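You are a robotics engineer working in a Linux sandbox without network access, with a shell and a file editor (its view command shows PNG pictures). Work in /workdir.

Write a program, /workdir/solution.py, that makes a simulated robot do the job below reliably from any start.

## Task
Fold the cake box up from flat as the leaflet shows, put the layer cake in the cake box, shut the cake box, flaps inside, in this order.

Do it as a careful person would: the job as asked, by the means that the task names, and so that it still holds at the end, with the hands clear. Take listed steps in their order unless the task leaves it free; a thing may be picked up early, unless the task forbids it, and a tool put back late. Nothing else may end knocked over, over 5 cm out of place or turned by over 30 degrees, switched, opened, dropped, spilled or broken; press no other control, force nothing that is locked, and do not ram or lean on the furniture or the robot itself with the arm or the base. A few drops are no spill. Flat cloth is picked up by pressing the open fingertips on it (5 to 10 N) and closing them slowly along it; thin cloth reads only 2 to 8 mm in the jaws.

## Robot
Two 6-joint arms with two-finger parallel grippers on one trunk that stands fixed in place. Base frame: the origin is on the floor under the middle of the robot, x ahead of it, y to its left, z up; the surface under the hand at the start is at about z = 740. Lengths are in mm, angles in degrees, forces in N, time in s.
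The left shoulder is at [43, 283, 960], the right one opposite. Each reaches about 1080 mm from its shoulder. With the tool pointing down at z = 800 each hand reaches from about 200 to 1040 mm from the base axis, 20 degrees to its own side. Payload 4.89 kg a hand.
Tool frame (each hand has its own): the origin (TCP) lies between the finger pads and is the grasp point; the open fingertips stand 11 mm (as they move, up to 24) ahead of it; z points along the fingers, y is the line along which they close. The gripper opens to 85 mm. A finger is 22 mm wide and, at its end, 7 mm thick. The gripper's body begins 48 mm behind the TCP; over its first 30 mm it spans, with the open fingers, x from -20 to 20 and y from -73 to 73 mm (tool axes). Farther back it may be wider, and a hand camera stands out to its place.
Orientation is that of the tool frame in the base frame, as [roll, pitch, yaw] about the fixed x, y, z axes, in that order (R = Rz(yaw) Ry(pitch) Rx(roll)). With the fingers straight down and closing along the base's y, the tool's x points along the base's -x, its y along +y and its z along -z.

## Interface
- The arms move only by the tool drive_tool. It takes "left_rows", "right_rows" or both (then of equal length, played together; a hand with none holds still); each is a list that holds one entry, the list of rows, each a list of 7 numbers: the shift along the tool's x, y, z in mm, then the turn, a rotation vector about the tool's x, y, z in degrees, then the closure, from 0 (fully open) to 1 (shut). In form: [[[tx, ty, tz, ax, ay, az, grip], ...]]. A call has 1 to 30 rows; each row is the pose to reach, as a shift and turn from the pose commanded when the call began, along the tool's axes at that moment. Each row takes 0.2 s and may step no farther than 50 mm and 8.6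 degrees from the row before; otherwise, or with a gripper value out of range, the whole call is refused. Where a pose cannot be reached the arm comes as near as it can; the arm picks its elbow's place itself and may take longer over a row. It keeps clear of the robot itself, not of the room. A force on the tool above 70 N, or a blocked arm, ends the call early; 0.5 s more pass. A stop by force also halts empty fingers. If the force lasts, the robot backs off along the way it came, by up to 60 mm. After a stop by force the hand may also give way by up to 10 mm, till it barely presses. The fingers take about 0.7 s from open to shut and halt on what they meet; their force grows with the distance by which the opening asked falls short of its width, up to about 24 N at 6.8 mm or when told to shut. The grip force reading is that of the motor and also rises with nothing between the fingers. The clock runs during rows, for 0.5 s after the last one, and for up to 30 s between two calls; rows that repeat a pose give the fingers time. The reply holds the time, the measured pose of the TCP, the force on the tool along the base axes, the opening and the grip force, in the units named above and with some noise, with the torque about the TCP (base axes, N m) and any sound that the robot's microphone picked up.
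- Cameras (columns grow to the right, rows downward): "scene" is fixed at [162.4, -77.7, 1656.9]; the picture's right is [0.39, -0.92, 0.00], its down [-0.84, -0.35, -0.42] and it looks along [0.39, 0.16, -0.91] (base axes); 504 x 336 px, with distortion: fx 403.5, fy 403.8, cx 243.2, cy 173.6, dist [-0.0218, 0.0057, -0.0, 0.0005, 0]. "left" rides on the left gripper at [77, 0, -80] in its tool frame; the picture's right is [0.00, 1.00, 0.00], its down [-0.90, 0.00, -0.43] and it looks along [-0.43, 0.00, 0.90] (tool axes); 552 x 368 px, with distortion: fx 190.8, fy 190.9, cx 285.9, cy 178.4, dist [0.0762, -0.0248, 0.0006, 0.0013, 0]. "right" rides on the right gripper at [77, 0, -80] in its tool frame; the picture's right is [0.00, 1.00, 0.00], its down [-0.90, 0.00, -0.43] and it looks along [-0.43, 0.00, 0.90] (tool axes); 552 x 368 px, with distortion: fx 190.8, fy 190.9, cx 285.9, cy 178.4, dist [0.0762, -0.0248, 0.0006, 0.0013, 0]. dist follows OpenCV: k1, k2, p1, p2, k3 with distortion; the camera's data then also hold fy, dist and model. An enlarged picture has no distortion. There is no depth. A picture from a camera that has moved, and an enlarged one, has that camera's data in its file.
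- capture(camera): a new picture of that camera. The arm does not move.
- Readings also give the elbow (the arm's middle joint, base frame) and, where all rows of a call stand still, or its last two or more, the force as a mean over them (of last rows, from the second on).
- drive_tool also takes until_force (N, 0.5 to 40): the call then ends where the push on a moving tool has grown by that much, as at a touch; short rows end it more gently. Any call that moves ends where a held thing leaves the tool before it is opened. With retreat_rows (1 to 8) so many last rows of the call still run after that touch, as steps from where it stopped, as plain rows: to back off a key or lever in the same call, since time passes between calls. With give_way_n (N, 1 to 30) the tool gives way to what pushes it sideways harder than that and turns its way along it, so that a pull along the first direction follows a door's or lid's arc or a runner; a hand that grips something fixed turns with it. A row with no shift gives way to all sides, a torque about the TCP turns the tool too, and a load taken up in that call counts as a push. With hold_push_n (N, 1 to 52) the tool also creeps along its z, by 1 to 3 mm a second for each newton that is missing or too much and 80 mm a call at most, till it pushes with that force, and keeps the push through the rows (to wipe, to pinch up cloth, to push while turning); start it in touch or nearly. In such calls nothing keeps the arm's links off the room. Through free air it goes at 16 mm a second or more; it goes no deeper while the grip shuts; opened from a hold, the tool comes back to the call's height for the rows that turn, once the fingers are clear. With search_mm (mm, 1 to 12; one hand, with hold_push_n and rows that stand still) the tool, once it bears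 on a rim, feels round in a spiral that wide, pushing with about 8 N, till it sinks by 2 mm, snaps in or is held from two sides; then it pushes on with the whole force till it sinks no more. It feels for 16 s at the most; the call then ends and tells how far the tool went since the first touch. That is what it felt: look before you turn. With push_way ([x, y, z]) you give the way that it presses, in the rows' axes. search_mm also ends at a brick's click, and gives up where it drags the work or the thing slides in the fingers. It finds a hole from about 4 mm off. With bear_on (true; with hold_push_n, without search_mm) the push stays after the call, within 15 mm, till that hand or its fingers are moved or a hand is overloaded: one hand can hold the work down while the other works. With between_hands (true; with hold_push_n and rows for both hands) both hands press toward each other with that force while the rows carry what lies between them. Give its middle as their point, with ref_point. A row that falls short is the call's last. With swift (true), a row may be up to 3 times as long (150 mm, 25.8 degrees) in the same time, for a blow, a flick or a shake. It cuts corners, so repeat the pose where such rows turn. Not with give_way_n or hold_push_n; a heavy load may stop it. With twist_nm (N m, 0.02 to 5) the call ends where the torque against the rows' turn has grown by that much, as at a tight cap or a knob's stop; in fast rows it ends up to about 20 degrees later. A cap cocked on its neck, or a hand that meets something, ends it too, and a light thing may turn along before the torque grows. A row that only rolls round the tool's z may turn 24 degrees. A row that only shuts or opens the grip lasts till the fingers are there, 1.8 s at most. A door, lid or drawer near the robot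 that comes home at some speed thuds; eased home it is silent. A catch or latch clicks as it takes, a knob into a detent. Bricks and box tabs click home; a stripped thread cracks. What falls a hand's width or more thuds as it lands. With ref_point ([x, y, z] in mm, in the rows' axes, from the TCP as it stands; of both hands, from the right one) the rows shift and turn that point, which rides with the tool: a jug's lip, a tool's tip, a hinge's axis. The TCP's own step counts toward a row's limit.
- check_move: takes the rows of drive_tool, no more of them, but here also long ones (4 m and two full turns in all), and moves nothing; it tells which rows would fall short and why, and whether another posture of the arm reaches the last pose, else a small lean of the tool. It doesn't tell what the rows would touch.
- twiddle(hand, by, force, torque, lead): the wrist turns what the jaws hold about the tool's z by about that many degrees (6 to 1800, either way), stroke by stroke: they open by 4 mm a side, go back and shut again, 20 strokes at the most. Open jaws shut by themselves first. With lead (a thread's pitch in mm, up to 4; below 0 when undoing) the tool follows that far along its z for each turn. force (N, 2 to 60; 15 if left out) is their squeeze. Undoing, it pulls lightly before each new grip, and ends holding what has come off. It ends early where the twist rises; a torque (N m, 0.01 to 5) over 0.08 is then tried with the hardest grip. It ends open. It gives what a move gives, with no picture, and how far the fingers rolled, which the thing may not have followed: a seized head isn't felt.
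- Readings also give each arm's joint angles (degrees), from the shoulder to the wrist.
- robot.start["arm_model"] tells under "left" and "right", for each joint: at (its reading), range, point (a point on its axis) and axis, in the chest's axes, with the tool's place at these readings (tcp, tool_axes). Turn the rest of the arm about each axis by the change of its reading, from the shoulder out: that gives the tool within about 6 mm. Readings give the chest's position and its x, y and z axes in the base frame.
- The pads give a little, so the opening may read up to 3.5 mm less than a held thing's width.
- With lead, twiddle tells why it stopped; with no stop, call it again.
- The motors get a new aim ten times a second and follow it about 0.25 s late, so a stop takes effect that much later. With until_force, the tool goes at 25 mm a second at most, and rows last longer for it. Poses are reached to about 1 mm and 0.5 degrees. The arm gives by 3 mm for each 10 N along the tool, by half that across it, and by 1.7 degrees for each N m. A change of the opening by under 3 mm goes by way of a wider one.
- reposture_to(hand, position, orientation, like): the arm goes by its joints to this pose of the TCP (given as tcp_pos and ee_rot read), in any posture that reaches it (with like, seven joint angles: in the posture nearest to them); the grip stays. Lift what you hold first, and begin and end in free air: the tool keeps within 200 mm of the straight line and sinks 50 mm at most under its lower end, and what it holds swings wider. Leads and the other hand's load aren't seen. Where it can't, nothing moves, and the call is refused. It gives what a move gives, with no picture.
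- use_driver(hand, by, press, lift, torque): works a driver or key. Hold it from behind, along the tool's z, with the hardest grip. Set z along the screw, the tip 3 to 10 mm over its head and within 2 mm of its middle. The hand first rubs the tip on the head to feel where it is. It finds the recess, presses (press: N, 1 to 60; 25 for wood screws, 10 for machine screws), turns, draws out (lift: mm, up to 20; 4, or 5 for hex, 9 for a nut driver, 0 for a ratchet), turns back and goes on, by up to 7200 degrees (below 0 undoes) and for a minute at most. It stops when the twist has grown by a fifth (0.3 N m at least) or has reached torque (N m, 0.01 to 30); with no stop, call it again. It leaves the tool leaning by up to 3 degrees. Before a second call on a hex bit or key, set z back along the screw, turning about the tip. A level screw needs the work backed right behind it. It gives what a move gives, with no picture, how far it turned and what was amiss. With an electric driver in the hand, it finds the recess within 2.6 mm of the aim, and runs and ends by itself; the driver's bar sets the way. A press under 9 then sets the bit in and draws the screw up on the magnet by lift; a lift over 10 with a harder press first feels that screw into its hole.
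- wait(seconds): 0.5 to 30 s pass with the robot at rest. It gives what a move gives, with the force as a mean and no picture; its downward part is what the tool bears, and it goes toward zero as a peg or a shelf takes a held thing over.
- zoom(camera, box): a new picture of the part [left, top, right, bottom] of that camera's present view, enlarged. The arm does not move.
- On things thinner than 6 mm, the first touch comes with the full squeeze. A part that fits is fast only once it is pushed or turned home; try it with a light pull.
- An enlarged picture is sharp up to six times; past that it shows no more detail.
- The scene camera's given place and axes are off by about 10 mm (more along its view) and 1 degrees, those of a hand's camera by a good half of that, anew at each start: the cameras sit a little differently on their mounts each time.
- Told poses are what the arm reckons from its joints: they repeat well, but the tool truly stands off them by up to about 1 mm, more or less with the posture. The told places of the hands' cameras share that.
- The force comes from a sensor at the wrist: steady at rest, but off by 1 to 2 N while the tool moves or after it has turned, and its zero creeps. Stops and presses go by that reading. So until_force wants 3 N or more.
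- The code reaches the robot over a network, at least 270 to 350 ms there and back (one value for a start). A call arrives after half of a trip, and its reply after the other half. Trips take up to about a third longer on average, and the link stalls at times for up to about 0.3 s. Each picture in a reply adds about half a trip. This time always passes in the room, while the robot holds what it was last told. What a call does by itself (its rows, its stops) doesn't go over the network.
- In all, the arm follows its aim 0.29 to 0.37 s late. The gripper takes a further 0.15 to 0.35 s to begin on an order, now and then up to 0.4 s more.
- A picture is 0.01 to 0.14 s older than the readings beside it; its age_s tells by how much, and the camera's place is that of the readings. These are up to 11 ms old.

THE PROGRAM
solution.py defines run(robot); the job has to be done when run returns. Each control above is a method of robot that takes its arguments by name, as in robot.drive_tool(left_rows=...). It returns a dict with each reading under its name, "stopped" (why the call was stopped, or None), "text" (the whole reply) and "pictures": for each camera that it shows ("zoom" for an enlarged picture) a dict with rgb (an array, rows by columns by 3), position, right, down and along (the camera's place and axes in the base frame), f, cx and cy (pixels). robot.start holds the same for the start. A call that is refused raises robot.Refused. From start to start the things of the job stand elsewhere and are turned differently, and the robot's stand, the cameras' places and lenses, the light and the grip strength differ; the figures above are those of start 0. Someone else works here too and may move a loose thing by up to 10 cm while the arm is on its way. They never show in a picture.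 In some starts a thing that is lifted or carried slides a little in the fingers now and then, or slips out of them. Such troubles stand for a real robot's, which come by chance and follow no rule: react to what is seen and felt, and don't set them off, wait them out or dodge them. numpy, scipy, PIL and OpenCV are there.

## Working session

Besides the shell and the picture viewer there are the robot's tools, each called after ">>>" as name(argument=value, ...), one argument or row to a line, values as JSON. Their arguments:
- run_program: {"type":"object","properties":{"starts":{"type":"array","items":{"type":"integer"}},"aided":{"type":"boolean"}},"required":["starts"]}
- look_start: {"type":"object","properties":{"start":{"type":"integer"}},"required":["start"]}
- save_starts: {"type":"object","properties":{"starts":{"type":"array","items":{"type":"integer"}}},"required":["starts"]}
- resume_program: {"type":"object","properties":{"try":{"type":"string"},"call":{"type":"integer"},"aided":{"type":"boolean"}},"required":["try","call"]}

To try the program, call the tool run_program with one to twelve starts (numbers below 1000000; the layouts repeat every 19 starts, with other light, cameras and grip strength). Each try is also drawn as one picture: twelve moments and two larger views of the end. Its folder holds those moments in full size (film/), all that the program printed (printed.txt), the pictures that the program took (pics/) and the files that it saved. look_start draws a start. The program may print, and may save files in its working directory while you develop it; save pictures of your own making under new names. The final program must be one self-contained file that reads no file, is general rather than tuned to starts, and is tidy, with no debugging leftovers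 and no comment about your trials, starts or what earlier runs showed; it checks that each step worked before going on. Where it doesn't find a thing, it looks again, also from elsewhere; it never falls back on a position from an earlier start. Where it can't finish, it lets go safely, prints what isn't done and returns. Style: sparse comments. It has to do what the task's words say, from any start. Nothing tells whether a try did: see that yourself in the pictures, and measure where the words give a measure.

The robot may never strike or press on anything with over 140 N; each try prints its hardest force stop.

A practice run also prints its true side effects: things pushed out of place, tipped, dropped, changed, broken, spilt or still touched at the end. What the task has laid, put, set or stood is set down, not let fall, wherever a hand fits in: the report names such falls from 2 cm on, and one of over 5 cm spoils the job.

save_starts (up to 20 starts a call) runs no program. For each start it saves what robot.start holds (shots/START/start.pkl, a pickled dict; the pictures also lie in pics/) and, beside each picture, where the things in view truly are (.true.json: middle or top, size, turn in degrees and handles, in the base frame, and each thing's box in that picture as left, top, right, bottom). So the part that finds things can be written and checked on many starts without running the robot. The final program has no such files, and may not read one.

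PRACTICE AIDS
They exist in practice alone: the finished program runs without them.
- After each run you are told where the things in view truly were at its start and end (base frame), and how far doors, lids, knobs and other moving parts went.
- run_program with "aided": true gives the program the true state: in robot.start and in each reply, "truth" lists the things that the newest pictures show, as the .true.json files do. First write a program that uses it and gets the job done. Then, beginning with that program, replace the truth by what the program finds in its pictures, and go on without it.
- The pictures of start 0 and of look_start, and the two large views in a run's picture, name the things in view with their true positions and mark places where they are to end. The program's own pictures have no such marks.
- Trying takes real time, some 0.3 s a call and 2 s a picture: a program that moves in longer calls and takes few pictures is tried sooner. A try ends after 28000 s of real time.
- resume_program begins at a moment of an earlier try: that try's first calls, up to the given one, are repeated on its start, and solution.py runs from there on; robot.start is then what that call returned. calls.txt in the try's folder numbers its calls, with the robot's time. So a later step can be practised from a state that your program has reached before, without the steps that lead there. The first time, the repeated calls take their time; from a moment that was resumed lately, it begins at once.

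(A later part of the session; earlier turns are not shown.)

View /workdir/pics/m.png

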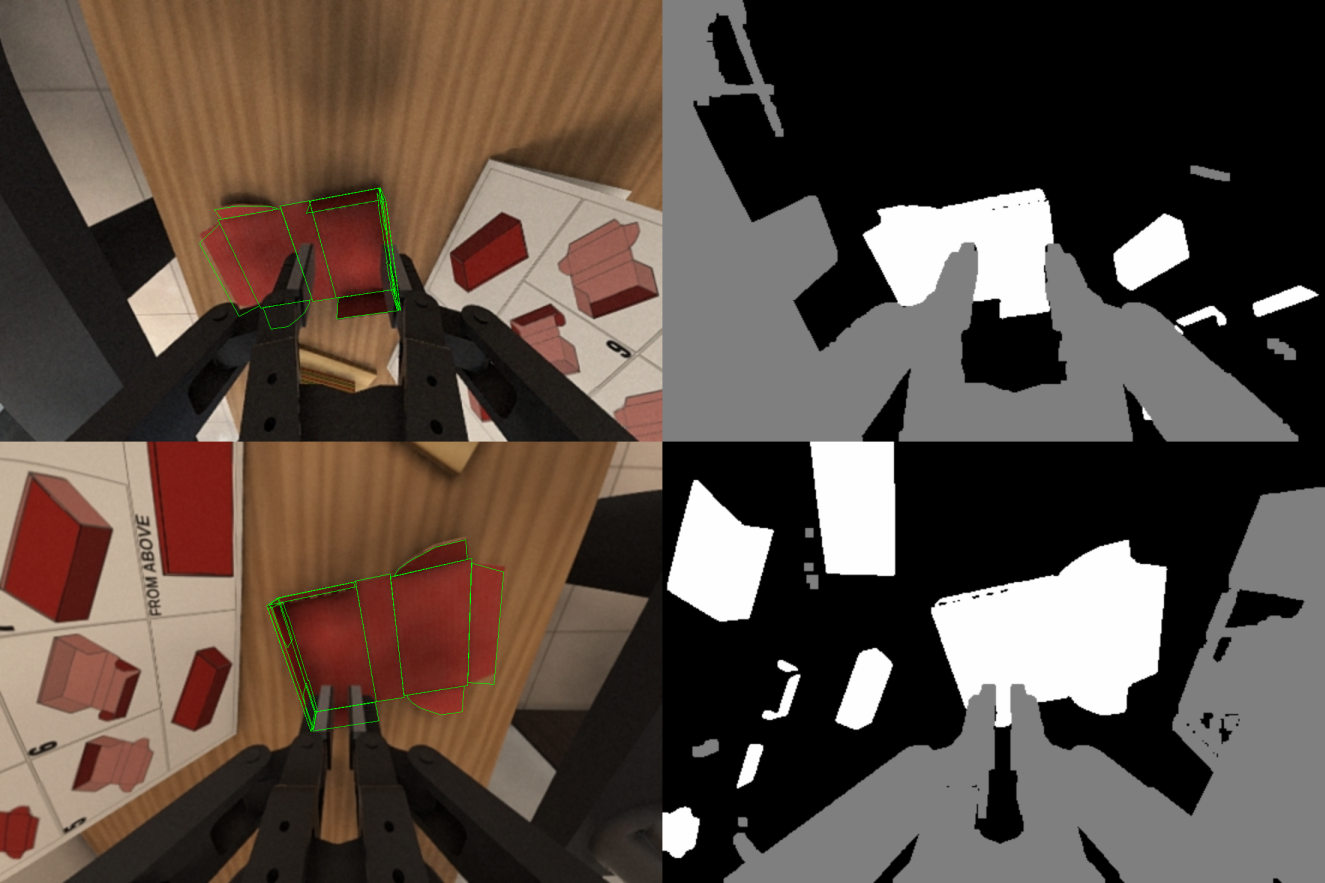

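```bash
cd /workdir; ls; cat dev/build.sh; wc -l src/*
```

```text
__pycache__
dev
geom.py
pics
runs
shots
show_truth.py
solution.py
src
start0
#!/bin/bash
# build.sh [extra dev files]: src/*.py plus add-ons -> solution.py
cd /workdir; cat src/*.py > solution.py; for f in "$@"; do cat dev/$f >> solution.py; done; python3 -m py_compile solution.py; python3 -m pyflakes solution.py 2>/dev/null | head
   96 src/a_math.py
   71 src/b_card.py
  236 src/c_view.py
  165 src/d_arms.py
   79 src/e_poses.py
  141 src/f_room.py
  535 src/g_job.py
 1323 total
```

```bash
cd /workdir; cat src/g_job.py
```

```text
# ---- The job ----

SIDES, EARS, WINGS = ([(name, k) for k in (1, -1)] for name in ('side', 'ear', 'wing'))
LOOKOUT = 210
HIGH = 315
GRIP = 16
CARRY = 44
CAKE_Y = 9


class Eyes:
    """Knows where the box and the cake are, and how the creases stand."""

    def __init__(self, robot):
        self.robot, self.arms = robot, Arms(robot)
        self.seats = {camera: np.zeros(6) for camera in (*HANDS, 'scene')}
        self.place, self.angles, self.locked = None, {}, False
        self.cake, self.room, self.views = None, None, []

    @property
    def B(self):
        return on_table(*self.place)

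    def angle(self, name):
        return self.angles.get(name, 0)

    def see(self, camera):
        return View(self.robot.capture(camera=camera)['pictures'][camera], camera, self.seats[camera])

    def look_from(self, spots, height):
        """spots: for each hand a point of the table and a heading."""
        with suppress(OutOfReach):
            self.arms.go({hand: self.arms.route(hand, overhead(hand, xy, height, heading), self.arms.opening[hand], height)
                          for hand, (xy, heading) in spots.items()})
        self.arms.settle(*spots)
        return [self.see(hand) for hand in spots]

    def sweep(self):
        """Pictures of the whole table, pair after pair."""
        for x, y in ((480, 0), (760, 0), (480, 200), (480, -200)):
            yield self.look_from({hand: ((x, y + 170 * SIDE[hand]), 180) for hand in HANDS}, HIGH) + [self.see('scene')]

    def find_card(self, views):
        yaws = range(0, 360, 8) if not self.locked else self.place[2] + np.arange(-48, 49, 8)
        for views in chain([views], self.sweep()):
            score, place = max((search_card(view, self.angles, (600, 100), 500, yaws) for view in views), key=first)
            if score > .34:
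                return place
        raise Failed('the box is nowhere to be seen')

    def survey(self):
        """Finds the flat blank, calibrates the hands' cameras on it and maps the table."""
        views = [View(picture, camera, self.seats[camera]) for camera, picture in self.robot.start['pictures'].items()]
        for _ in range(4):
            self.place = self.find_card(views)
            middle, views = apply(self.B, MIDDLE)[:2], []
            for left, right in (((130, 180), (-330, 205)), ((-20, 80), (-300, 250)), ((230, 140), (-30, 280))):
                views += self.look_from({'left': (middle + (-10, left[0]), left[1]), 'right': (middle + (-10, right[0]), right[1])}, HIGH)
            place = search_card(views[2], {}, self.place, 120, self.place[2] + np.arange(-24, 25, 4))[1]
            fit = Fit(views, place, {}, calibrate=True)
            if fit.share > .75:
                self.place = fit.place
                self.seats.update(fit.seats)
                view = self.find_cake(views)
                self.room = Room(views, self.place, search_board(view, self.cake)[1])
                return
            views = views[-2:]
        raise Failed('the flat blank cannot be made out')

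    def find_cake(self, views):
        for views in chain([views], self.sweep()):
            score, place, view = max(((*search_cake(view, (600, 0), 500, BOARD[2]), view) for view in views), key=first)
            if score > .55:
                self.cake = fit_cake(view, place, BOARD[2] + CAKE[2])[0]
                return view
        raise Failed('the cake is nowhere to be seen')

    def loose(self):
        return [name for name in self.angles if not (self.locked and name in LOCKED) and name != 'ridge']

    def fit(self, views, place, changed):
        rough = Fit(views, place, self.angles, self.loose(), reaches=(12, 7, 4))
        angles = rough_angles(views, rough.place, rough.angles, changed)
        return Fit(views, rough.place, angles, {*self.loose(), *changed} & PANELS.keys(), reaches=(7, 4, 3, 2.5))

    def look(self, changed=()):
        """Both hands rise over the ends of the box and look at it."""
        for attempt in range(4):
            facing = self.place[2] if abs(wrap(self.place[2] - 90)) < 80 else 90
            middle, apart = apply(self.B, MIDDLE)[:2], (90 + 25 * attempt) * np.array([cosd(facing), sind(facing)])
            views = self.look_from({HAND[k]: (middle + k * apart, facing + outward(k)) for k in (1, -1)}, LOOKOUT if attempt < 2 else HIGH)
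            fit = self.fit(views, self.place, changed)
            if fit.share < .75:
                places = [search_card(view, self.angles, self.place, 150, self.place[2] + np.arange(-40, 41, 8))[1] for view in views]
                fit = max([fit] + [self.fit(views, place, [*changed, *self.loose()]) for place in places], key=lambda fit: fit.share)
            if fit.share > .55:
                moved = np.linalg.norm(fit.place[:2] - self.place[:2])
                self.place, self.angles, self.views = fit.place, fit.angles, views
                if moved < 40:
                    return
            elif attempt:
                self.place = self.find_card(views)
        raise Failed('the box cannot be made out')

    def glance(self, *hands):
        """Makes sure, from close by and just before a touch, that nobody has moved the box."""
        fit = Fit([self.see(hand) for hand in hands], self.place, self.angles, self.loose(), leeway=6, reaches=(10, 6, 3, 2.5))
        if fit.share < .45 or np.linalg.norm(fit.place[:2] - self.place[:2]) > 5:
            raise Failed('the box is no longer where it was')


class Job(Eyes):
    def __init__(self, robot):
        super().__init__(robot)
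        self.doing, self.lack = 'finding the things', 0

    def placed(self, way):
        return [(self.B @ item[0], item[1]) if isinstance(item, tuple) else self.B @ item for item in way]

    def go(self, hand, way, **options):
        return self.arms.go({hand: self.placed(way)}, **options)

    def routes(self, targets):
        return {hand: self.arms.route(hand, self.B @ T, width, LOOKOUT) for hand, (T, width) in targets.items()}

    def push(self, hand):
        """The force on a hand, in the box frame."""
        return self.arms.force(hand) @ self.B[:3, :3]

    def take_up(self, hand, start, hold, width=0, hover=65):
        """One hand holds the card down, and the other goes to the start of its stroke."""
        self.arms.travel(self.routes({OTHER[hand]: hold(hover), hand: (raised(start, hover), width)}))
        self.glance(*HANDS)
        self.go(OTHER[hand], [hold(5)])
        self.arms.settle(OTHER[hand])
        self.arms.bear(OTHER[hand], 25)
        self.go(hand, [start])
        self.arms.settle(hand)

    def tip_height(self, hand):
        return apply(self.arms.place(hand), [0, 0, TIP])[2] - TABLE

    def feel_edge(self, hand, finger, reach):
        """Feels the card's top and takes the fingertip out past its edge. Returns the height at which to slide back in:
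        bearing lightly on the table, or just clear of it where the fingertip could trip on the table's rim."""
        for z in (.3, -1, -2.3):
            self.go(hand, [finger(reach - 25, z)] * 3)
            if self.push(hand)[2] > 1.5:
                break
        inland = self.room.support(self.B, [finger(reach, 0)[:3, 3]])
        z = self.tip_height(hand) - np.interp(inland, [-35, -25, 70, 80], [2.4, CARD - .2, CARD - .2, CARD + .5])
        self.go(hand, [finger(reach - 25, 6), finger(reach + 5, 6), *[finger(reach + 5, z + 1.5)] * 2], step=15)
        return z - (self.tip_height(hand) - z - 1.5)

    def catch(self, hand, finger, reach, force, z):
        """Slides the fingertip in till it bears on the card's edge.
        Returns by how much the edge lay farther out than expected, and the distance aimed at."""
        out, d = (finger(1, 0) - finger(0, 0))[:3, 3], reach - 2.2
        way = [finger(reach + 5, z)] * 2
        for _ in range(7):
            self.go(hand, way + [finger(d, z)] * 3, step=4)
            way, push = [], self.push(hand) @ out
            if push > force:
                edge = (np.linalg.inv(self.B) @ self.arms.place(hand) - finger(0, 0))[:3, 3] @ out
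                return np.clip(edge - reach + .5, -5, 2), d
            d -= np.clip(.3 * (force + 1.5 - push), .8, 2.2)
        raise Failed("the finger did not catch the card's edge")

    def lift_panel(self, hand, name, finger, hold, reach, force, top, back):
        """Folds a panel that has a free edge."""
        if self.angle(name) < 12:
            self.take_up(hand, finger(reach - 25, 8), hold)
            z = self.feel_edge(hand, finger, reach)
            self.stroke(hand, finger, reach, *self.catch(hand, finger, reach, force, z), z, top, back)
        else:
            self.take_up(hand, finger(reach + 5, 8), hold)
            self.stroke(hand, finger, reach, 0, reach - 3, 1, top, back)

    def stroke(self, hand, finger, reach, off, d, z, top, back):
        """Leads a panel by its edge round its crease to top, and eases it back."""
        def arc(a):
            if a > 90:
                return finger(off + (reach - 7) * cosd(a) + .8 * sind(a), (reach - 7) * sind(a) - .8 * cosd(a) + z + 1.2)
            late = np.interp(a, [45, 90], [0, 1])
            radius = (d - off) * (1 - late) + reach * late
            return finger(off + radius * cosd(a) + .8 * sind(a) * late, radius * sind(a) - 7 * late + z + .4)
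        self.go(hand, [arc(a) for a in (3, 7, 13, 22, 33, *np.linspace(45, top, int((top - 46) / 15) + 2), top, top)])
        self.go(hand, [arc(a) for a in np.linspace(top, back, 5)[1:]])

    # The walls

    def fold_side(self, k, hand, y=0, swing=0):
        self.lift_panel(hand, ('side', k), end_finger(k, 91, y), holder(-k, 55, y, 56, swing), 42, 7, 160, 60)
        self.angles.update({('side', k): 83, ('ear', k): -27})

    def first_side(self):
        """A side that stands is the handle by which the box is then moved."""
        goal, _ = self.best_place(WALL_STAGE)
        for _, k, hand, y, swing in self.room.first_folds(self.place, goal):
            finger, hold = end_finger(k, 91, y), holder(-k, 55, y, 56, swing)
            ways = self.routes({OTHER[hand]: hold(0), hand: (finger(50, 0), 0)})
            ways[hand] += self.placed([finger(0, 35), finger(-35, 12)])
            if self.arms.clear_ways(ways):
                return self.fold_side(k, hand, y, swing)
        raise Failed('neither side of the blank is within reach')

    def best_place(self, stage):
        if stage is WALL_STAGE:
            goal, lack = self.room.work_place(self.place, [WALL_STAGE, LID_STAGE])
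            if lack <= 0:
                return goal, lack
        return self.room.work_place(self.place, [stage])

    def slide(self, goal):
        """Leads the box over the table by a side that stands."""
        ends = [k for k in (1, -1) if self.angle(('side', k)) > 60]
        for _, k, hand, flip, path in self.room.slides(self.place, goal, self.angles, ends):
            grip, other = wall_grip(k, flip, 33 if self.locked else 12), OTHER[hand]
            ways = self.routes({hand: (raised(grip, 60), 40)})
            ways[other] = self.arms.route(other, overhead(other, (400, 560 * SIDE[other]), HIGH, 180 - 45 * SIDE[other]), self.arms.opening[other], HIGH)
            way = list(path @ grip)
            if way and self.arms.clear_ways({**ways, hand: ways[hand] + way[::-2][::-1]}):
                break
        else:
            raise Failed('the box cannot be led to where both hands reach it')
        self.arms.travel(ways)
        self.glance(hand)
        self.go(hand, [grip])
        self.go(hand, [(grip, 0)])
        self.arms.go({hand: way}, step=22, twist=7)
        self.place = planar(path[-1])
        self.go(hand, [(grip, 30)])

    def fold_ear(self, k):
        hand = HAND[k]
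        self.take_up(hand, ear_finger(k, -55), holder(-k, 50, 55, 50))
        self.go(hand, [ear_finger(k, a) for a in (-40, -25, -10, 5, 20, 34, 48, 62, 76, 90, 104, 118, 132, 145, 145, 145)], step=15)
        self.go(hand, [ear_finger(k, a) for a in (124, 102, 81, 60)])
        self.angles.update({('side', k): 77, ('ear', k): 75})

    def hook_inner(self):
        self.lift_panel('left', 'inner', front_finger(-96.5), holder(-1, 50, 55, 50), 41, 9.5, 158, 60)
        self.angles.update(ridge=6, inner=76)

    def raise_front(self):
        finger = front_finger(-49.5)
        self.square_sides()
        self.take_up('left', finger(62, 8), holder(-1, 50, 55, 50))
        caught = self.catch('left', finger, 47.5, 8, 1) if self.angle('front') < 12 else (0, 44.5)
        self.stroke('left', finger, 47.5, *caught, 1, 86, 86)
        self.go('left', [finger(25, 46), finger(60, 50)], step=15)
        self.angles.update({'front': 43, **dict.fromkeys(SIDES, 77)})

    def square_sides(self):
        """Pushes both sides upright at once. Sides that lean out hold the ears so high that the inner wall jams on them."""
        fingers = {HAND[k]: end_finger(k, 91, 0) for k in (1, -1)}
        self.arms.travel(self.routes({hand: (finger(32, 85), 0) for hand, finger in fingers.items()}))
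        self.glance(*HANDS)
        for way, step in (([(32, 28), (18, 28)], 30), ([(1, 28)] * 4, 5), ([(20, 28)], 7)):
            self.arms.go({hand: self.placed([finger(*stop) for stop in way]) for hand, finger in fingers.items()}, step=step)
        self.angles.update(dict.fromkeys(SIDES, 80))

    def roll_inner(self):
        """Stands the front wall up and rolls the inner wall over the ears."""
        start, width = straddle(28, 75, 20, 22)
        self.take_up('left', start, holder(-1, 50, 55, 50), width)
        self.angles.update({'front': 50, 'inner': 79, **dict.fromkeys(EARS, 80)})
        self.go('left', [straddle(*stop) for stop in ((40, 83, 22, 20), (48, 90, 25, 17), (54, 99, 28, 15), (59, 106, 31, 9), (63, 107, 32, 0))], step=6, twist=3, smooth=True)
        self.go('left', [straddle(*stop) for stop in ((70, 107, 32), (78, 107, 29), (84, 109, 24), (89, 112, 20))], step=5, twist=3, smooth=True)
        roll = [straddle(90, inner, lean) for inner, lean in ((120, 18), (130, 15), (140, 11), (150, 7), (160, 3), (170, 0), (180, 0))]
        if not self.go('left', roll, step=2, smooth=True, until_force=35) or self.arms.width('left') > 17:
            raise Failed('the inner wall jammed on the ears')

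    def lock_front(self):
        """Pinches the double wall lightly and presses its tabs into their slots."""
        self.square_sides()
        self.roll_inner()
        pinch = straddle(90, 180, 0)[0]
        self.go('left', [(pinch, 0)] * 3)
        pinch = shifted(pinch, [0, .5, 0])
        self.go('left', [(pinch, 9)])
        self.go('left', [(pinch, 6)])
        self.arms.go({'right': [raised(self.arms.aim['right'], 70), *self.placed([ridge_finger(70), ridge_finger(56)])]})
        self.arms.settle('right')
        for z in (43, 37, 31, 26, 22, 18):
            self.go('right', [ridge_finger(z)] * 2)
            if 'click' in self.arms.state['text']:
                self.angles.update(LOCKED)
            if self.push('right')[2] > 46:
                break
        self.go('right', [ridge_finger(50), ridge_finger(90)])
        self.go('left', [(pinch, 30)])

    # The lid's flaps

    def crease_wing(self, k):
        self.lift_panel(HAND[k], ('wing', k), end_finger(k, 87.5, 150), holder(-k, 35, 113, 30), 34.8, 7, 88, 45)
        self.angles['wing', k] = 44

    def crease_flap(self):
        self.lift_panel('right', 'flap', rear_finger(183.6, -30), holder(1, 30, 113, 30), 34, 10.5, 158, 62)
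        self.angles['flap'] = 80

    # The cake

    def sight_cake(self):
        """Brings the right hand close over the cake, wherever it lies by now. Returns the pose that grips it, and how high it lies."""
        self.look_from({'left': (apply(self.B, MIDDLE + (175, 0, 0)), self.place[2])}, LOOKOUT)
        for height in (LOOKOUT, 105, 105, 105, 105, 105):
            before, heading = self.cake, 240 + wrap(2 * (self.cake[2] - 240)) / 2
            self.arms.opening['right'] = 64 if self.in_box(self.cake, 40) else 85
            view, = self.look_from({'right': (self.cake, heading)}, height)
            bottom = np.interp(self.room.grid.read(self.room.from_low, self.cake), [-15, 25], [BOARD[2], 1])
            score, place = search_cake(view, self.cake, 130, bottom)
            if score < .5:
                self.find_cake(self.look_from({'right': (self.cake, heading)}, HIGH))
                continue
            self.cake, share = fit_cake(view, place, bottom + CAKE[2])
            if height < LOOKOUT and share > .4 and np.linalg.norm((self.cake - before)[:2]) < 10:
                heading += wrap(2 * (self.cake[2] - heading)) / 2
                return on_table(*self.cake[:2], heading) @ cake_grip(0, 0, GRIP, 0), bottom
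        raise Failed('the cake cannot be made out')

    def in_box(self, cake, leeway):
        x, y, _ = apply(np.linalg.inv(self.B), [*cake[:2], TABLE])
        return max(abs(x) / 1.7, abs(y - CAKE_Y), abs(wrap(2 * (cake[2] - self.place[2]))) / 2) < leeway

    def cake_is_in(self):
        score, place = max((search_cake(view, self.place, 40, 1) for view in self.views), key=first)
        if score > .5:
            self.cake = place
        return score > .5 and self.in_box(self.cake, 8)

    def put_cake(self):
        grip, bottom = self.sight_cake()
        if not self.arms.go({'right': [grip]}, step=5, until_force=7):
            raise Failed('a finger landed on the cake')
        self.arms.go({'right': [(grip, CAKE[1] - 3)]})
        try:
            if self.arms.width('right') < CAKE[1] - 1.5:
                raise Failed('the fingers missed the cake')
            self.carry_cake(np.linalg.inv(self.B) @ grip, GRIP - bottom)
        finally:
            self.set_cake_down()

    def carry_cake(self, grip, rise):
        """Carries the cake low, over the lid that lies flat, and in through the open back of the box. rise: the fingertips over its bottom."""
        x, y, heading = planar(grip)
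        out = np.sign(x) * max(abs(x), 200)
        round_side = [(out, y, CARRY, heading), (out, 88, CARRY, 180)] if y < 70 or abs(x) > 170 else []
        to_lid = [(x, y, CARRY, heading), *round_side, (0, 88, CARRY, 180), (0, 80, 28, 180)]
        for way in [to_lid, [(0, CAKE_Y, 28, 180)]][int(self.in_box(self.cake, 40)):]:
            self.glance('left')
            if not self.go('right', [cake_grip(x, y, z + rise, heading) for x, y, z, heading in way], step=25, twist=6, carrying=True):
                self.arms.opening['right'] = 85
                raise Failed('the cake slipped out of the fingers')

    def set_cake_down(self):
        if self.arms.opening['right'] < CAKE[1]:
            self.arms.resync('right')
            T = self.arms.aim['right']
            self.arms.go({'right': [raised(T, TABLE + 3 + tips(CAKE[1]) - T[2, 3])]}, step=2, until_force=4, carrying=True)
        self.cake = planar(self.arms.place('right'))
        self.arms.go({'right': [(self.arms.aim['right'], max(self.arms.width('right'), CAKE[1]) + 9)]})

    # The lid

    def crease_lid(self):
        """Stands the back wall up and bends the lid over it, so that both creases give from then on."""
        finger = rear_finger(49.6, -30)
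        self.take_up('right', finger(162, 8), ridge_holder)
        self.go('right', [finger(142.4, 8)], step=10)
        off, d = self.catch('right', finger, 134.8, 6, 1) if self.angle('back') < 8 else (0, 128)
        off = min(off, 0)

        def arc(a):
            radius = np.interp(a, [0, 30, 90], [d - off, d - off - 2.5, 126.5])
            return finger(off + radius * cosd(a) + np.interp(a, [45, 90], [0, .8]), radius * sind(a) + 1.2)

        def over(lid):
            y, height = lid_point(92, lid, 83, -.8)
            return finger(y + off - 49.6, height)
        self.go('right', [arc(a) for a in (1, 2.5, 5, 9, 14, 20, 27, 34, 42, 50, 58, 66, 78, 90)])
        self.go('right', [over(lid) for lid in (8, 18, 28, 38, 47, 47)], step=12)
        self.go('left', [ridge_holder(10), shifted(ridge_holder(20)[0], [60, 0, 0])])
        self.go('right', [over(lid) for lid in (54, 61, 68, 68, 68)], step=12)
        self.go('right', [over(50), over(28), over(0), arc(70), finger(110, 110)])
        self.angles.update({'back': 38, 'lid': 35, **dict.fromkeys(WINGS, 36)})

    def stand_back(self):
        """Pushes the back wall upright at its top, for a soft lid only bends when it is pushed at its far end."""
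        finger = rear_finger(49.6, -30)
        y, z = lid_point(self.angle('back'), self.angle('lid'), 92, 0)
        self.take_up('right', finger(max(y, 90) - 24, max(z - 86, 4)), ridge_holder)
        self.go('right', [finger(42 * cosd(a) + .8, 42 * sind(a) + 2) for a in (45, 55, 65, 75, 84, 92, 92, 92)], step=9)
        self.go('right', [finger(25, 38), finger(95, 38)], step=15)
        self.angles.update(back=47)

    def guide(self, way, step):
        self.arms.go({HAND[k]: self.placed([lid_guide(k, *stop) for stop in way]) for k in (1, -1)}, step=step)

    def tuck_lid(self):
        """Lowers the lid with its wings pressed in. The fingers keep the back wall leaning, so that the flap comes down behind the front wall."""
        rest = np.array([self.angle('back'), self.angle('lid')])
        gap = 25 + 30 * max(-cosd(self.lid_slope()), 0)
        starts = {HAND[k]: lid_guide(k, *rest, 62, 62, .6, -gap) for k in (1, -1)}
        self.arms.travel(self.routes({hand: (raised(T, 70), width) for hand, (T, width) in starts.items()}))
        self.glance(*HANDS)
        self.guide([(*rest, 62, 62, .6, -gap)], 25)
        self.arms.settle(*HANDS)
        steep = [*rest + np.array([.58, .42]) * max(self.lid_slope() - 80, 0), 68]
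        self.guide([(*steep, 62, .6)] * 2, 12)
        self.guide([(*steep, 56, .8), (*steep, 49, .95), *[(*steep, 41)] * 2], 8)
        self.guide([(*stop, 41) for stop in np.linspace(steep, (52, 95, 47.5), 5)[[1, 2, 3, 4, 4, 4]]], 8)
        if sum(self.push(hand)[2] for hand in HANDS) > 9:
            raise Failed('a wing met the side instead of entering')
        self.guide([(52, 95, 47.5, 57)] * 2, 4)
        self.guide([(59, 98, 48, 58), *[(67, 101, 48, 58)] * 3], 4)
        self.guide([(67, 101, 48, 58, 1, -15)], 4)
        self.angles.update({'back': 55, 'lid': 104, **dict.fromkeys(WINGS, 88)})

    def push_home(self):
        """Pushes the back wall upright while the other hand stops the box and keeps the lid down."""
        finger = rear_finger(49.6, -3, -20)
        edge = lambda a, slack=0: finger(42 * cosd(a) + .8 + slack, 42 * sind(a) - 10)
        now = min(self.angle('back') - 10, 70)
        self.arms.travel(self.routes({'left': lid_stop(65), 'right': (raised(edge(now, 6), 65), 0)}))
        self.glance(*HANDS)
        self.arms.go({'left': self.placed([lid_stop(20), lid_stop(8)]), 'right': self.placed([edge(now, 6)])}, step=15)
        self.arms.settle('right')
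        rise = np.linspace(now, 88, 8)
        self.arms.go({'left': self.placed([lid_stop(np.interp(a, [66, 85], [8, 0])) for a in rise]),
                      'right': self.placed([*map(edge, rise), *[edge(88, -3)] * 3])}, step=4)
        for slack in (-4.5, -6, -7.5, -9, -10.5):
            if self.push('right')[1] > 9:
                break
            self.go('right', [edge(88, slack)] * 3)
        self.robot.wait(seconds=25)  # lets the creases set
        self.go('right', [edge(88, 2), edge(88, 16)], step=5)
        self.go('left', [shifted(lid_stop(15)[0], [0, -4, 0])], step=5)
        self.angles.update(back=88, lid=92, flap=86)

    def lid_slope(self):
        return 180 - self.angle('back') - self.angle('lid')

    def tucked(self):
        flap_tip = apply(folded(np.eye(4), self.angles)['flap'], [0, 217.6, 0])
        return self.lid_slope() < 30 and min(map(self.angle, WINGS)) > 75 and flap_tip[1] > -49

    def shut_box(self):
        lid = ['back', 'lid', 'flap', *WINGS]
        self.raise_flaps()
        self.achieve('creasing the lid', lambda: self.angle('back') > 12 and self.angle('lid') > 16, self.crease_lid, lid[:2], LID_STAGE)
        self.achieve('raising the back wall', self.above('back', 33), self.stand_back, lid[:2])
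        self.achieve('tucking the flaps in', self.tucked, self.tuck_lid, lid)
        self.achieve('pushing the lid home', lambda: self.tucked() and self.angle('back') > 81 and self.lid_slope() < 6, self.push_home, lid)

    # The order of the work

    def above(self, name, angle):
        return lambda: self.angle(name) > angle

    def achieve(self, what, done, action, creases=(), stage=None):
        """Acts and looks till the step is seen to be done."""
        self.doing = what
        for _ in range(5):
            if done():
                return
            try:
                if stage and self.room.lack(self.B, stage)[0] > max(self.lack, 0) + 5:
                    self.settle_at(stage)
                action()
            except Failed as trouble:
                print(f'{what}: {trouble}')
                self.let_go()
            self.look(creases)
        if not done():
            raise Failed('it did not work in five attempts')

    def settle_at(self, stage):
        goal, least = self.best_place(stage)
        for attempt in range(4):
            self.slide(goal)
            self.look()
            lack = self.room.lack(self.B, stage)[0]
            arrived = np.abs(self.place - goal)[:2].max() < 6 and abs(wrap(self.place - goal)[2]) < 3
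            if arrived or attempt and lack < max(least, 0) + 3:
                self.lack = max(least, lack)
                return
        raise Failed('the box did not get to where both hands reach it')

    def let_go(self):
        """Opens the fingers a little, where they are."""
        for hand in HANDS:
            self.arms.resync(hand)
        with suppress(Failed):
            self.arms.go({hand: [(self.arms.aim[hand], min(self.arms.width(hand) + 8, 85))] for hand in HANDS})

    def withdraw(self):
        with suppress(Failed):
            self.arms.go({hand: self.arms.route(hand, self.arms.aim[hand], self.arms.opening[hand], HIGH)[:2] for hand in HANDS})

    def fold_box(self):
        self.achieve('folding up a side', lambda: max(map(self.angle, SIDES)) > 60, self.first_side, SIDES)
        for k in (1, -1):
            self.achieve('folding up the sides', self.above(('side', k), 60), lambda: self.fold_side(k, HAND[k]), [('side', k)], WALL_STAGE)
        for k in (1, -1):
            self.achieve('folding the ears in', self.above(('ear', k), 55), lambda: self.fold_ear(k), [('ear', k)], WALL_STAGE)
        self.achieve('creasing the inner wall', self.above('inner', 50), self.hook_inner, ['inner'], WALL_STAGE)
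        self.achieve('raising the front wall', self.above('front', 22), self.raise_front, ['front'], WALL_STAGE)
        self.achieve('locking the front wall', self.above('front', 80), self.lock_front, ['front'], WALL_STAGE)
        self.locked = True
        self.angles.update(LOCKED)
        self.raise_flaps()

    def raise_flaps(self):
        for k in (1, -1):
            self.achieve("creasing the lid's wings", self.above(('wing', k), 33), lambda: self.crease_wing(k), [('wing', k)], LID_STAGE)
        self.achieve("creasing the lid's flap", self.above('flap', 50), self.crease_flap, ['flap'], LID_STAGE)


def run(robot):
    job = Job(robot)
    try:
        job.survey()
        job.fold_box()
        job.achieve('putting the cake in', job.cake_is_in, job.put_cake, stage=LID_STAGE)
        job.shut_box()
        print('The box is folded up and shut, with the cake in it.')
    except (Failed, robot.Refused) as trouble:
        print(f'Not done: {job.doing} and what comes after it ({trouble}).')
        job.let_go()
    job.withdraw()
```

```bash
cd /workdir; cat src/c_view.py; cat dev/t11.py
```

```text
# ---- Seeing ----

class View:
    """A picture and its camera. seat: how the camera truly sits on its mount (shift, turn)."""

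    def __init__(self, picture, camera, seat):
        self.pic, self.camera, self.seat = picture, camera, seat
        self.rgb = picture['rgb'].astype(np.float32)
        r, g, b = cv2.split(cv2.GaussianBlur(self.rgb, (0, 0), .7))
        self.red = (r + b - 2 * g) / (r + g + b + 20)
        self.warm = (r - b) / (r + g + b + 20)
        self.told = np.column_stack([picture[k] for k in ('right', 'down', 'along')])
        bright = np.maximum(r, g)
        dark = np.uint8((self.warm < .13) & (bright < 110) | (bright < 30))
        self.hidden = np.float32(cv2.dilate(cv2.morphologyEx(dark, cv2.MORPH_OPEN, np.ones((3, 3))), np.ones((5, 5))))
        wood = (self.warm > .15) & (self.red < .18) & (self.hidden == 0)
        self.wood_warm, self.wood_red = (np.median(self.warm[wood]), np.median(self.red[wood])) if wood.any() else (.22, .02)
        self.level = self.wood_red + .14
        self.card = np.float32(np.where(self.red > self.level, 1, -1) * (1 - self.hidden))

    def eye(self):
        return self.pic['position'] + self.told @ self.seat[:3]

    def project(self, P):
        pic, seat = self.pic, self.seat
        d = ((P - pic['position']) @ self.told - seat[:3]) @ turn(seat[3:], 1)
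        xy = d[..., :2] / np.maximum(d[..., 2:], 1)
        k1, k2, p1, p2, k3 = pic.get('dist', np.zeros(5))
        x, y = xy[..., 0], xy[..., 1]
        r2 = np.minimum(x * x + y * y, 3.3)
        gain = 1 + r2 * (k1 + r2 * (k2 + r2 * k3))
        u = x * gain + 2 * p1 * x * y + p2 * (r2 + 2 * x * x)
        v = y * gain + 2 * p2 * x * y + p1 * (r2 + 2 * y * y)
        uv = np.stack([pic['cx'] + pic['f'] * u, pic['cy'] + pic.get('fy', pic['f']) * v], -1)
        return np.where(d[..., 2:] > 1, np.clip(uv, -2000, 2000), -2000)

    @staticmethod
    def sample(image, uv):
        uv = np.asarray(uv, np.float32)
        values = cv2.remap(image, uv[..., 0], uv[..., 1], cv2.INTER_LINEAR, borderMode=cv2.BORDER_REPLICATE)
        values[~((uv >= 0) & (uv <= np.array(image.shape[1::-1]) - 1)).all(-1)] = np.nan
        return values

    def cover(self, polygons, scale=2):
        """A mask of what these polygons cover in the picture."""
        mask = np.zeros(np.array(self.red.shape) * scale, np.uint8)
        for P in polygons:
            ring = np.linspace(P, np.roll(P, -1, 0), 4, endpoint=False).transpose(1, 0, 2).reshape(-1, 3)
            cv2.fillPoly(mask, [np.int32(np.round(((self.project(ring) + .5) * scale - .5) * 8))], 1, shift=3)
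        return cv2.resize(mask.astype(np.float32), self.red.shape[::-1], interpolation=cv2.INTER_AREA)


class Grid:
    """A square of the table, seen from above."""

    def __init__(self, middle, half, cell):
        self.origin, self.cell = np.asarray(middle[:2], float) - half, cell
        steps = np.arange(int(2 * half / cell) + 1) * cell
        self.xy = self.origin + np.stack(np.meshgrid(steps, steps), -1)

    def show(self, view, image, z=TABLE):
        return view.sample(image, view.project(np.dstack([self.xy, np.full(self.xy.shape[:2], z)])))

    def cells(self, P):
        return (np.asarray(P)[..., :2] - self.origin) / self.cell

    def fill(self, polygons):
        mask = np.zeros(self.xy.shape[:2], np.uint8)
        for P in polygons:
            cv2.fillPoly(mask, [np.int32(np.round(self.cells(P) * 8))], 1, shift=3)
        return mask

    def read(self, image, P):
        col, row = np.moveaxis(np.clip(np.round(self.cells(P)), 0, len(image) - 1).astype(int), -1, 0)
        return image[row, col]


def search(view, image, shape, middle, half, yaws, size):
    """The place near middle where shape(pose) best matches what is positive in image. Returns (score, place)."""
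    cell = size / 65
    grid, patch = Grid(middle, half + size, cell), Grid(middle, size, cell)
    seen, eye, best = np.nan_to_num(grid.show(view, np.float32(image))), view.eye(), (-1, np.array([*middle[:2], 0]))
    for yaw in yaws:
        polygons = [eye + (P - eye) * (eye[2] - TABLE) / (eye[2] - P[:, 2:]) for P in shape(on_table(*middle[:2], yaw))]
        inside = patch.fill(polygons)
        around = cv2.dilate(inside, np.ones((9, 9))) - inside
        if not around.any():
            continue
        template = np.float32(inside / inside.sum() - around / around.sum()) / 2
        _, score, _, at = cv2.minMaxLoc(cv2.matchTemplate(seen, template, cv2.TM_CCORR))
        if score > best[0]:
            best = score, np.array([*(grid.xy[at[1], at[0]] + size), yaw])
    return best


def search_card(view, angles, middle, half, yaws=range(0, 360, 8)):
    return search(view, view.card, lambda B: card_shape(B, angles), middle, half, yaws, 260)


def rough_angles(views, place, angles, free):
    """Tries the free creases through their range, one by one, and keeps what explains the red in the pictures best."""
    B, angles = on_table(*place), dict(angles)
    for name in list(free) * min(len(free), 2):
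        def merit(change):
            shape = card_shape(B, {**angles, **change})
            return sum((view.cover(shape, 1) * view.card).sum() for view in views) - 2 * abs(change[name] - now)
        now = angles.get(name, 0)
        changes = [{name: a} for a in (now, *range(-48 if name[0] == 'ear' else 0, 135 if name == 'lid' else 90, 11))]
        if name == 'back':
            changes += [{**change, 'lid': angles.get('lid', 0) + now - change[name]} for change in changes]
        angles.update(max(changes, key=merit))
    return angles


def match_edges(view, poses, reach):
    """Where the picture shows the edge of the card near each point of the model's silhouette."""
    names = np.concatenate([[i] * len(EDGES[name][0]) for i, name in enumerate(PANELS)])
    flat = np.vstack([EDGES[name][0] for name in PANELS])
    P = np.vstack([apply(poses[name], EDGES[name][0]) for name in PANELS])
    Q = np.vstack([apply(poses[name], EDGES[name][0] + EDGES[name][1]) for name in PANELS])
    uv = view.project(P)
    along = view.project(Q) - uv
    length = np.linalg.norm(along, axis=1) + 1e-9
    normal = along[:, ::-1] * [1, -1] / length[:, None]
    scale = view.pic['f'] / ((P - view.eye()) @ view.told[:, 2])
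    line = lambda image, steps: view.sample(image, uv[:, None] + normal[:, None] * np.array(steps)[:, None])
    cover = view.cover([apply(poses[name], CORNERS[name]) for name in PANELS])
    normal *= np.where(np.diff(line(cover, [-2, 2]))[:, 0] > 0, -1, 1)[:, None]
    covered = line(cover, [-3, -1.5, 1.5, 3, 4.5])
    rim = (covered[:, :2].min(1) > .8) & (covered[:, 2:].max(1) < .2) & (length > .35 * scale)
    steps = np.arange(-reach - 3, reach + 3.1, .5)
    red = line(view.red, steps)
    rim &= line(view.hidden, [-3, 0, 3]).max(1) == 0
    inner, outer = (red[:, :-12] + red[:, 2:-10]) / 2, (red[:, 12:] + red[:, 10:-2]) / 2
    drop = np.where((inner > view.level) & (outer < view.level), inner - outer + red[:, 4:-8] - red[:, 8:-4], 0)
    drop = np.nan_to_num(drop) * (1 - .4 * np.abs(steps[6:-6]) / reach)
    best, rows = drop.argmax(1), np.arange(len(P))
    a, b = inner[rows, best], outer[rows, best]
    window = red[rows[:, None], best[:, None] + np.arange(2, 11)]
    share = np.clip((window - b[:, None]) / np.maximum(a - b, .01)[:, None], -.2, 1.2)
    offset = steps[best + 2] - .25 + .5 * share.sum(1)
    found = (drop[rows, best] > .15) & np.isfinite(offset)
    return dict(panel=names[rim], flat=flat[rim], normal=normal[rim], scale=scale[rim], found=found[rim],
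                at=(uv + normal * np.nan_to_num(offset)[:, None])[rim])


class Fit:
    """Fits the card's silhouette to pictures: its place, the free creases and, if asked, the cameras' seats."""

    def __init__(self, views, place, angles, free=(), calibrate=False, leeway=100, reaches=(12, 7, 4, 3, 2.5)):
        self.views, self.free, self.angles = views, list(free), angles
        self.cameras = sorted({view.camera for view in views}) if calibrate else []
        start = np.array([*place, 0, *[angles.get(name, 0) for name in free], *[0] * 6 * len(self.cameras)], float)
        spread = np.array([leeway, leeway, leeway / 2, .3, *[3.5] * len(free), *[8, 8, 8, 1, 1, 1] * len(self.cameras)])
        x = start
        for reach in reaches:
            self.set(x)
            self.matches = [match_edges(view, self.poses, reach) for view in views]

            def residuals(x):
                self.set(x)
                errors = np.concatenate([e[m['found']] for e, m in zip(self.errors(), self.matches)])
                soft = np.sign(errors) * np.sqrt(np.log1p((errors / (reach / 5)) ** 2)) * (reach / 5)
                return np.concatenate([soft, (x - start) / spread])
            x = least_squares(residuals, x, x_scale='jac', max_nfev=6).x
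        self.set(x)
        self.panel = np.concatenate([m['panel'] for m in self.matches])
        self.error = np.concatenate([np.where(m['found'], e / m['scale'], 99) for e, m in zip(self.errors(), self.matches)])
        self.share = (np.abs(self.error) < 2).sum() / max(len(self.error), 30)

    def set(self, x):
        self.place, self.bias = x[:3].copy(), x[3]
        self.angles = {**self.angles, **dict(zip(self.free, x[4:]))}
        self.seats = dict(zip(self.cameras, x[4 + len(self.free):].reshape(-1, 6).copy()))
        self.poses = folded(on_table(*self.place), self.angles)
        for view in self.views:
            view.seat = self.seats.get(view.camera, view.seat)

    def errors(self):
        T = np.array(list(self.poses.values()))
        for view, m in zip(self.views, self.matches):
            P = np.einsum('nij,nj->ni', T[m['panel'], :3, :3], m['flat']) + T[m['panel'], :3, 3]
            yield ((m['at'] - view.project(P)) * m['normal']).sum(1) - self.bias


def block(T, length, width, bottom, top):
    """The top and the sides of a block."""
    ring = np.array([(1, 1), (-1, 1), (-1, -1), (1, -1)]) * [length / 2, width / 2]
    upper, lower = (apply(T, np.column_stack([ring, [z] * 4])) for z in (top, bottom))
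    return [upper] + [np.array([upper[i - 1], upper[i], lower[i], lower[i - 1]]) for i in range(4)]


def search_cake(view, middle, half, bottom):
    """The cake is a deeper orange than the wood, and not as red as the card."""
    orange = np.clip((view.warm - view.wood_warm + view.red - view.wood_red - .05) / .06, -1, 1)
    image = np.where(view.red > view.level, -1, orange) * (1 - view.hidden)
    shape = lambda T: block(T, *CAKE[:2], bottom, bottom + CAKE[2])
    score, place = search(view, image, shape, middle, half, range(0, 180, 8), 130)
    return search(view, image, shape, place, 40, place[2] + np.arange(-9, 10, 3), 130)


def search_board(view, cake):
    """The board under the cake is paler and yellower than the table."""
    light = np.log(view.rgb.sum(2) + 20)
    pale = (light - cv2.GaussianBlur(light, (0, 0), 40)) - 4 * (view.red - view.wood_red)
    image = np.where(view.warm > .6 * view.wood_warm, np.clip(pale / .15, -1, 1), -1) * (1 - view.hidden)
    image[view.cover(block(on_table(*cake), *CAKE[:2], BOARD[2], BOARD[2] + CAKE[2])) > 0] = .3
    return search(view, image, lambda T: block(T, *BOARD[:2], BOARD[2], BOARD[2])[:1], cake, 30, cake[2] + np.arange(-20, 21, 4), 160)


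def fit_cake(view, place, top):
    """Fits the outline of the cake's top. Returns its place and the share of the outline that agrees."""
    flat, ways = edge_points(np.array([(1, 1), (-1, 1), (-1, -1), (1, -1)]) * [CAKE[0] / 2, CAKE[1] / 2], 3)
    outward = ways[:, [1, 0, 2]] * [1, -1, 0]
    start = np.array(place, float)
    colour = np.log(cv2.GaussianBlur(view.rgb, (0, 0), .8) + 12)
    colour = np.dstack([colour.mean(2), 5 * view.warm, 5 * view.red])
    seen = lambda x, P: view.project(apply(on_table(*x), P + top * UP))
    x, rows = start.copy(), np.arange(len(flat))
    for reach in (12, 8, 5, 4):
        steps = np.arange(-reach - 1.5, reach + 1.6, .5)
        line = seen(x, flat[:, None] + outward[:, None] * steps[:, None])
        along = view.sample(colour, line)
        change = np.nan_to_num(np.linalg.norm(along[:, 6:] - along[:, :-6], axis=2))
        peak = (change[:, 1:-1] >= np.maximum(change[:, :-2], change[:, 2:])) & (change[:, 1:-1] > np.maximum(.45 * change.max(1), .14)[:, None])
        at = line[rows, peak.argmax(1) + 4]
        visible = view.sample(view.hidden, line)[:, :len(steps) // 2 + 4].max(1) == 0
        found = peak.any(1) & visible
        way = seen(x, flat + ways) - seen(x, flat)
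        normal = way[:, ::-1] * [1, -1]
        normal /= np.abs((normal * (seen(x, flat + outward) - seen(x, flat))).sum(1))[:, None] + 1e-9
        error = lambda x: ((at - seen(x, flat)) * normal).sum(1)[found]
        x = least_squares(lambda x: np.concatenate([error(x), (x - start) / [30, 30, 15]]), x, loss='cauchy', f_scale=reach / 4).x
    return x, (np.abs(error(x)) < 2.2).sum() / max(visible.sum(), len(flat) / 2)

import sys,pickle,cv2,numpy as np
exec(''.join(open(f'/workdir/src/{n}').read() for n in sorted(__import__('os').listdir('/workdir/src'))))
np.set_printoptions(precision=1,suppress=True)
def load(run): return pickle.load(open(f'/workdir/runs/{run}/shots.pkl','rb'))
def view(s): return View({**s['pic'],'rgb':cv2.imdecode(s['pic']['rgb'],1)},s['camera'],s['seat'])
def draw(views,place,angles,out='pics/m.png'):
    ims=[]
    for v in views:
        im=cv2.resize(np.uint8(v.rgb[...,::-1]),None,fx=2,fy=2)
        for P in card_shape(on_table(*place),angles): cv2.polylines(im,[np.int32(v.project(P)*2+.5)],True,(0,255,0),1)
        cardim=cv2.resize(np.uint8((v.card+1)*127),None,fx=2,fy=2)
        ims.append(np.hstack([im,cv2.cvtColor(cardim,cv2.COLOR_GRAY2BGR)]))
    cv2.imwrite(out,cv2.resize(np.vstack(ims),None,fx=.6,fy=.6,interpolation=cv2.INTER_AREA))
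if __name__=='__main__':
    S=load('066_start63'); ss=[s for s in S if s['n'] in (236,237)]; views=[view(s) for s in ss]
    st=pickle.load(open('runs/066_start63/state_237.pkl','rb'))
    draw(views,st['place'],st['angles'])
    e=Eyes.__new__(Eyes); e.angles=ss[0]['angles']; e.locked=True
    f=e.fit(views,ss[0]['place'],['flap']); print(f.place,f.share,f.angles.get('flap'))
    for v in views:
        sc,p=search_card(v,e.angles,ss[0]['place'],150,ss[0]['place'][2]+np.arange(-40,41,8)); f=e.fit(views,p,['flap',*e.loose()]); print(sc,p,f.place,f.share,f.angles.get('flap'))
```

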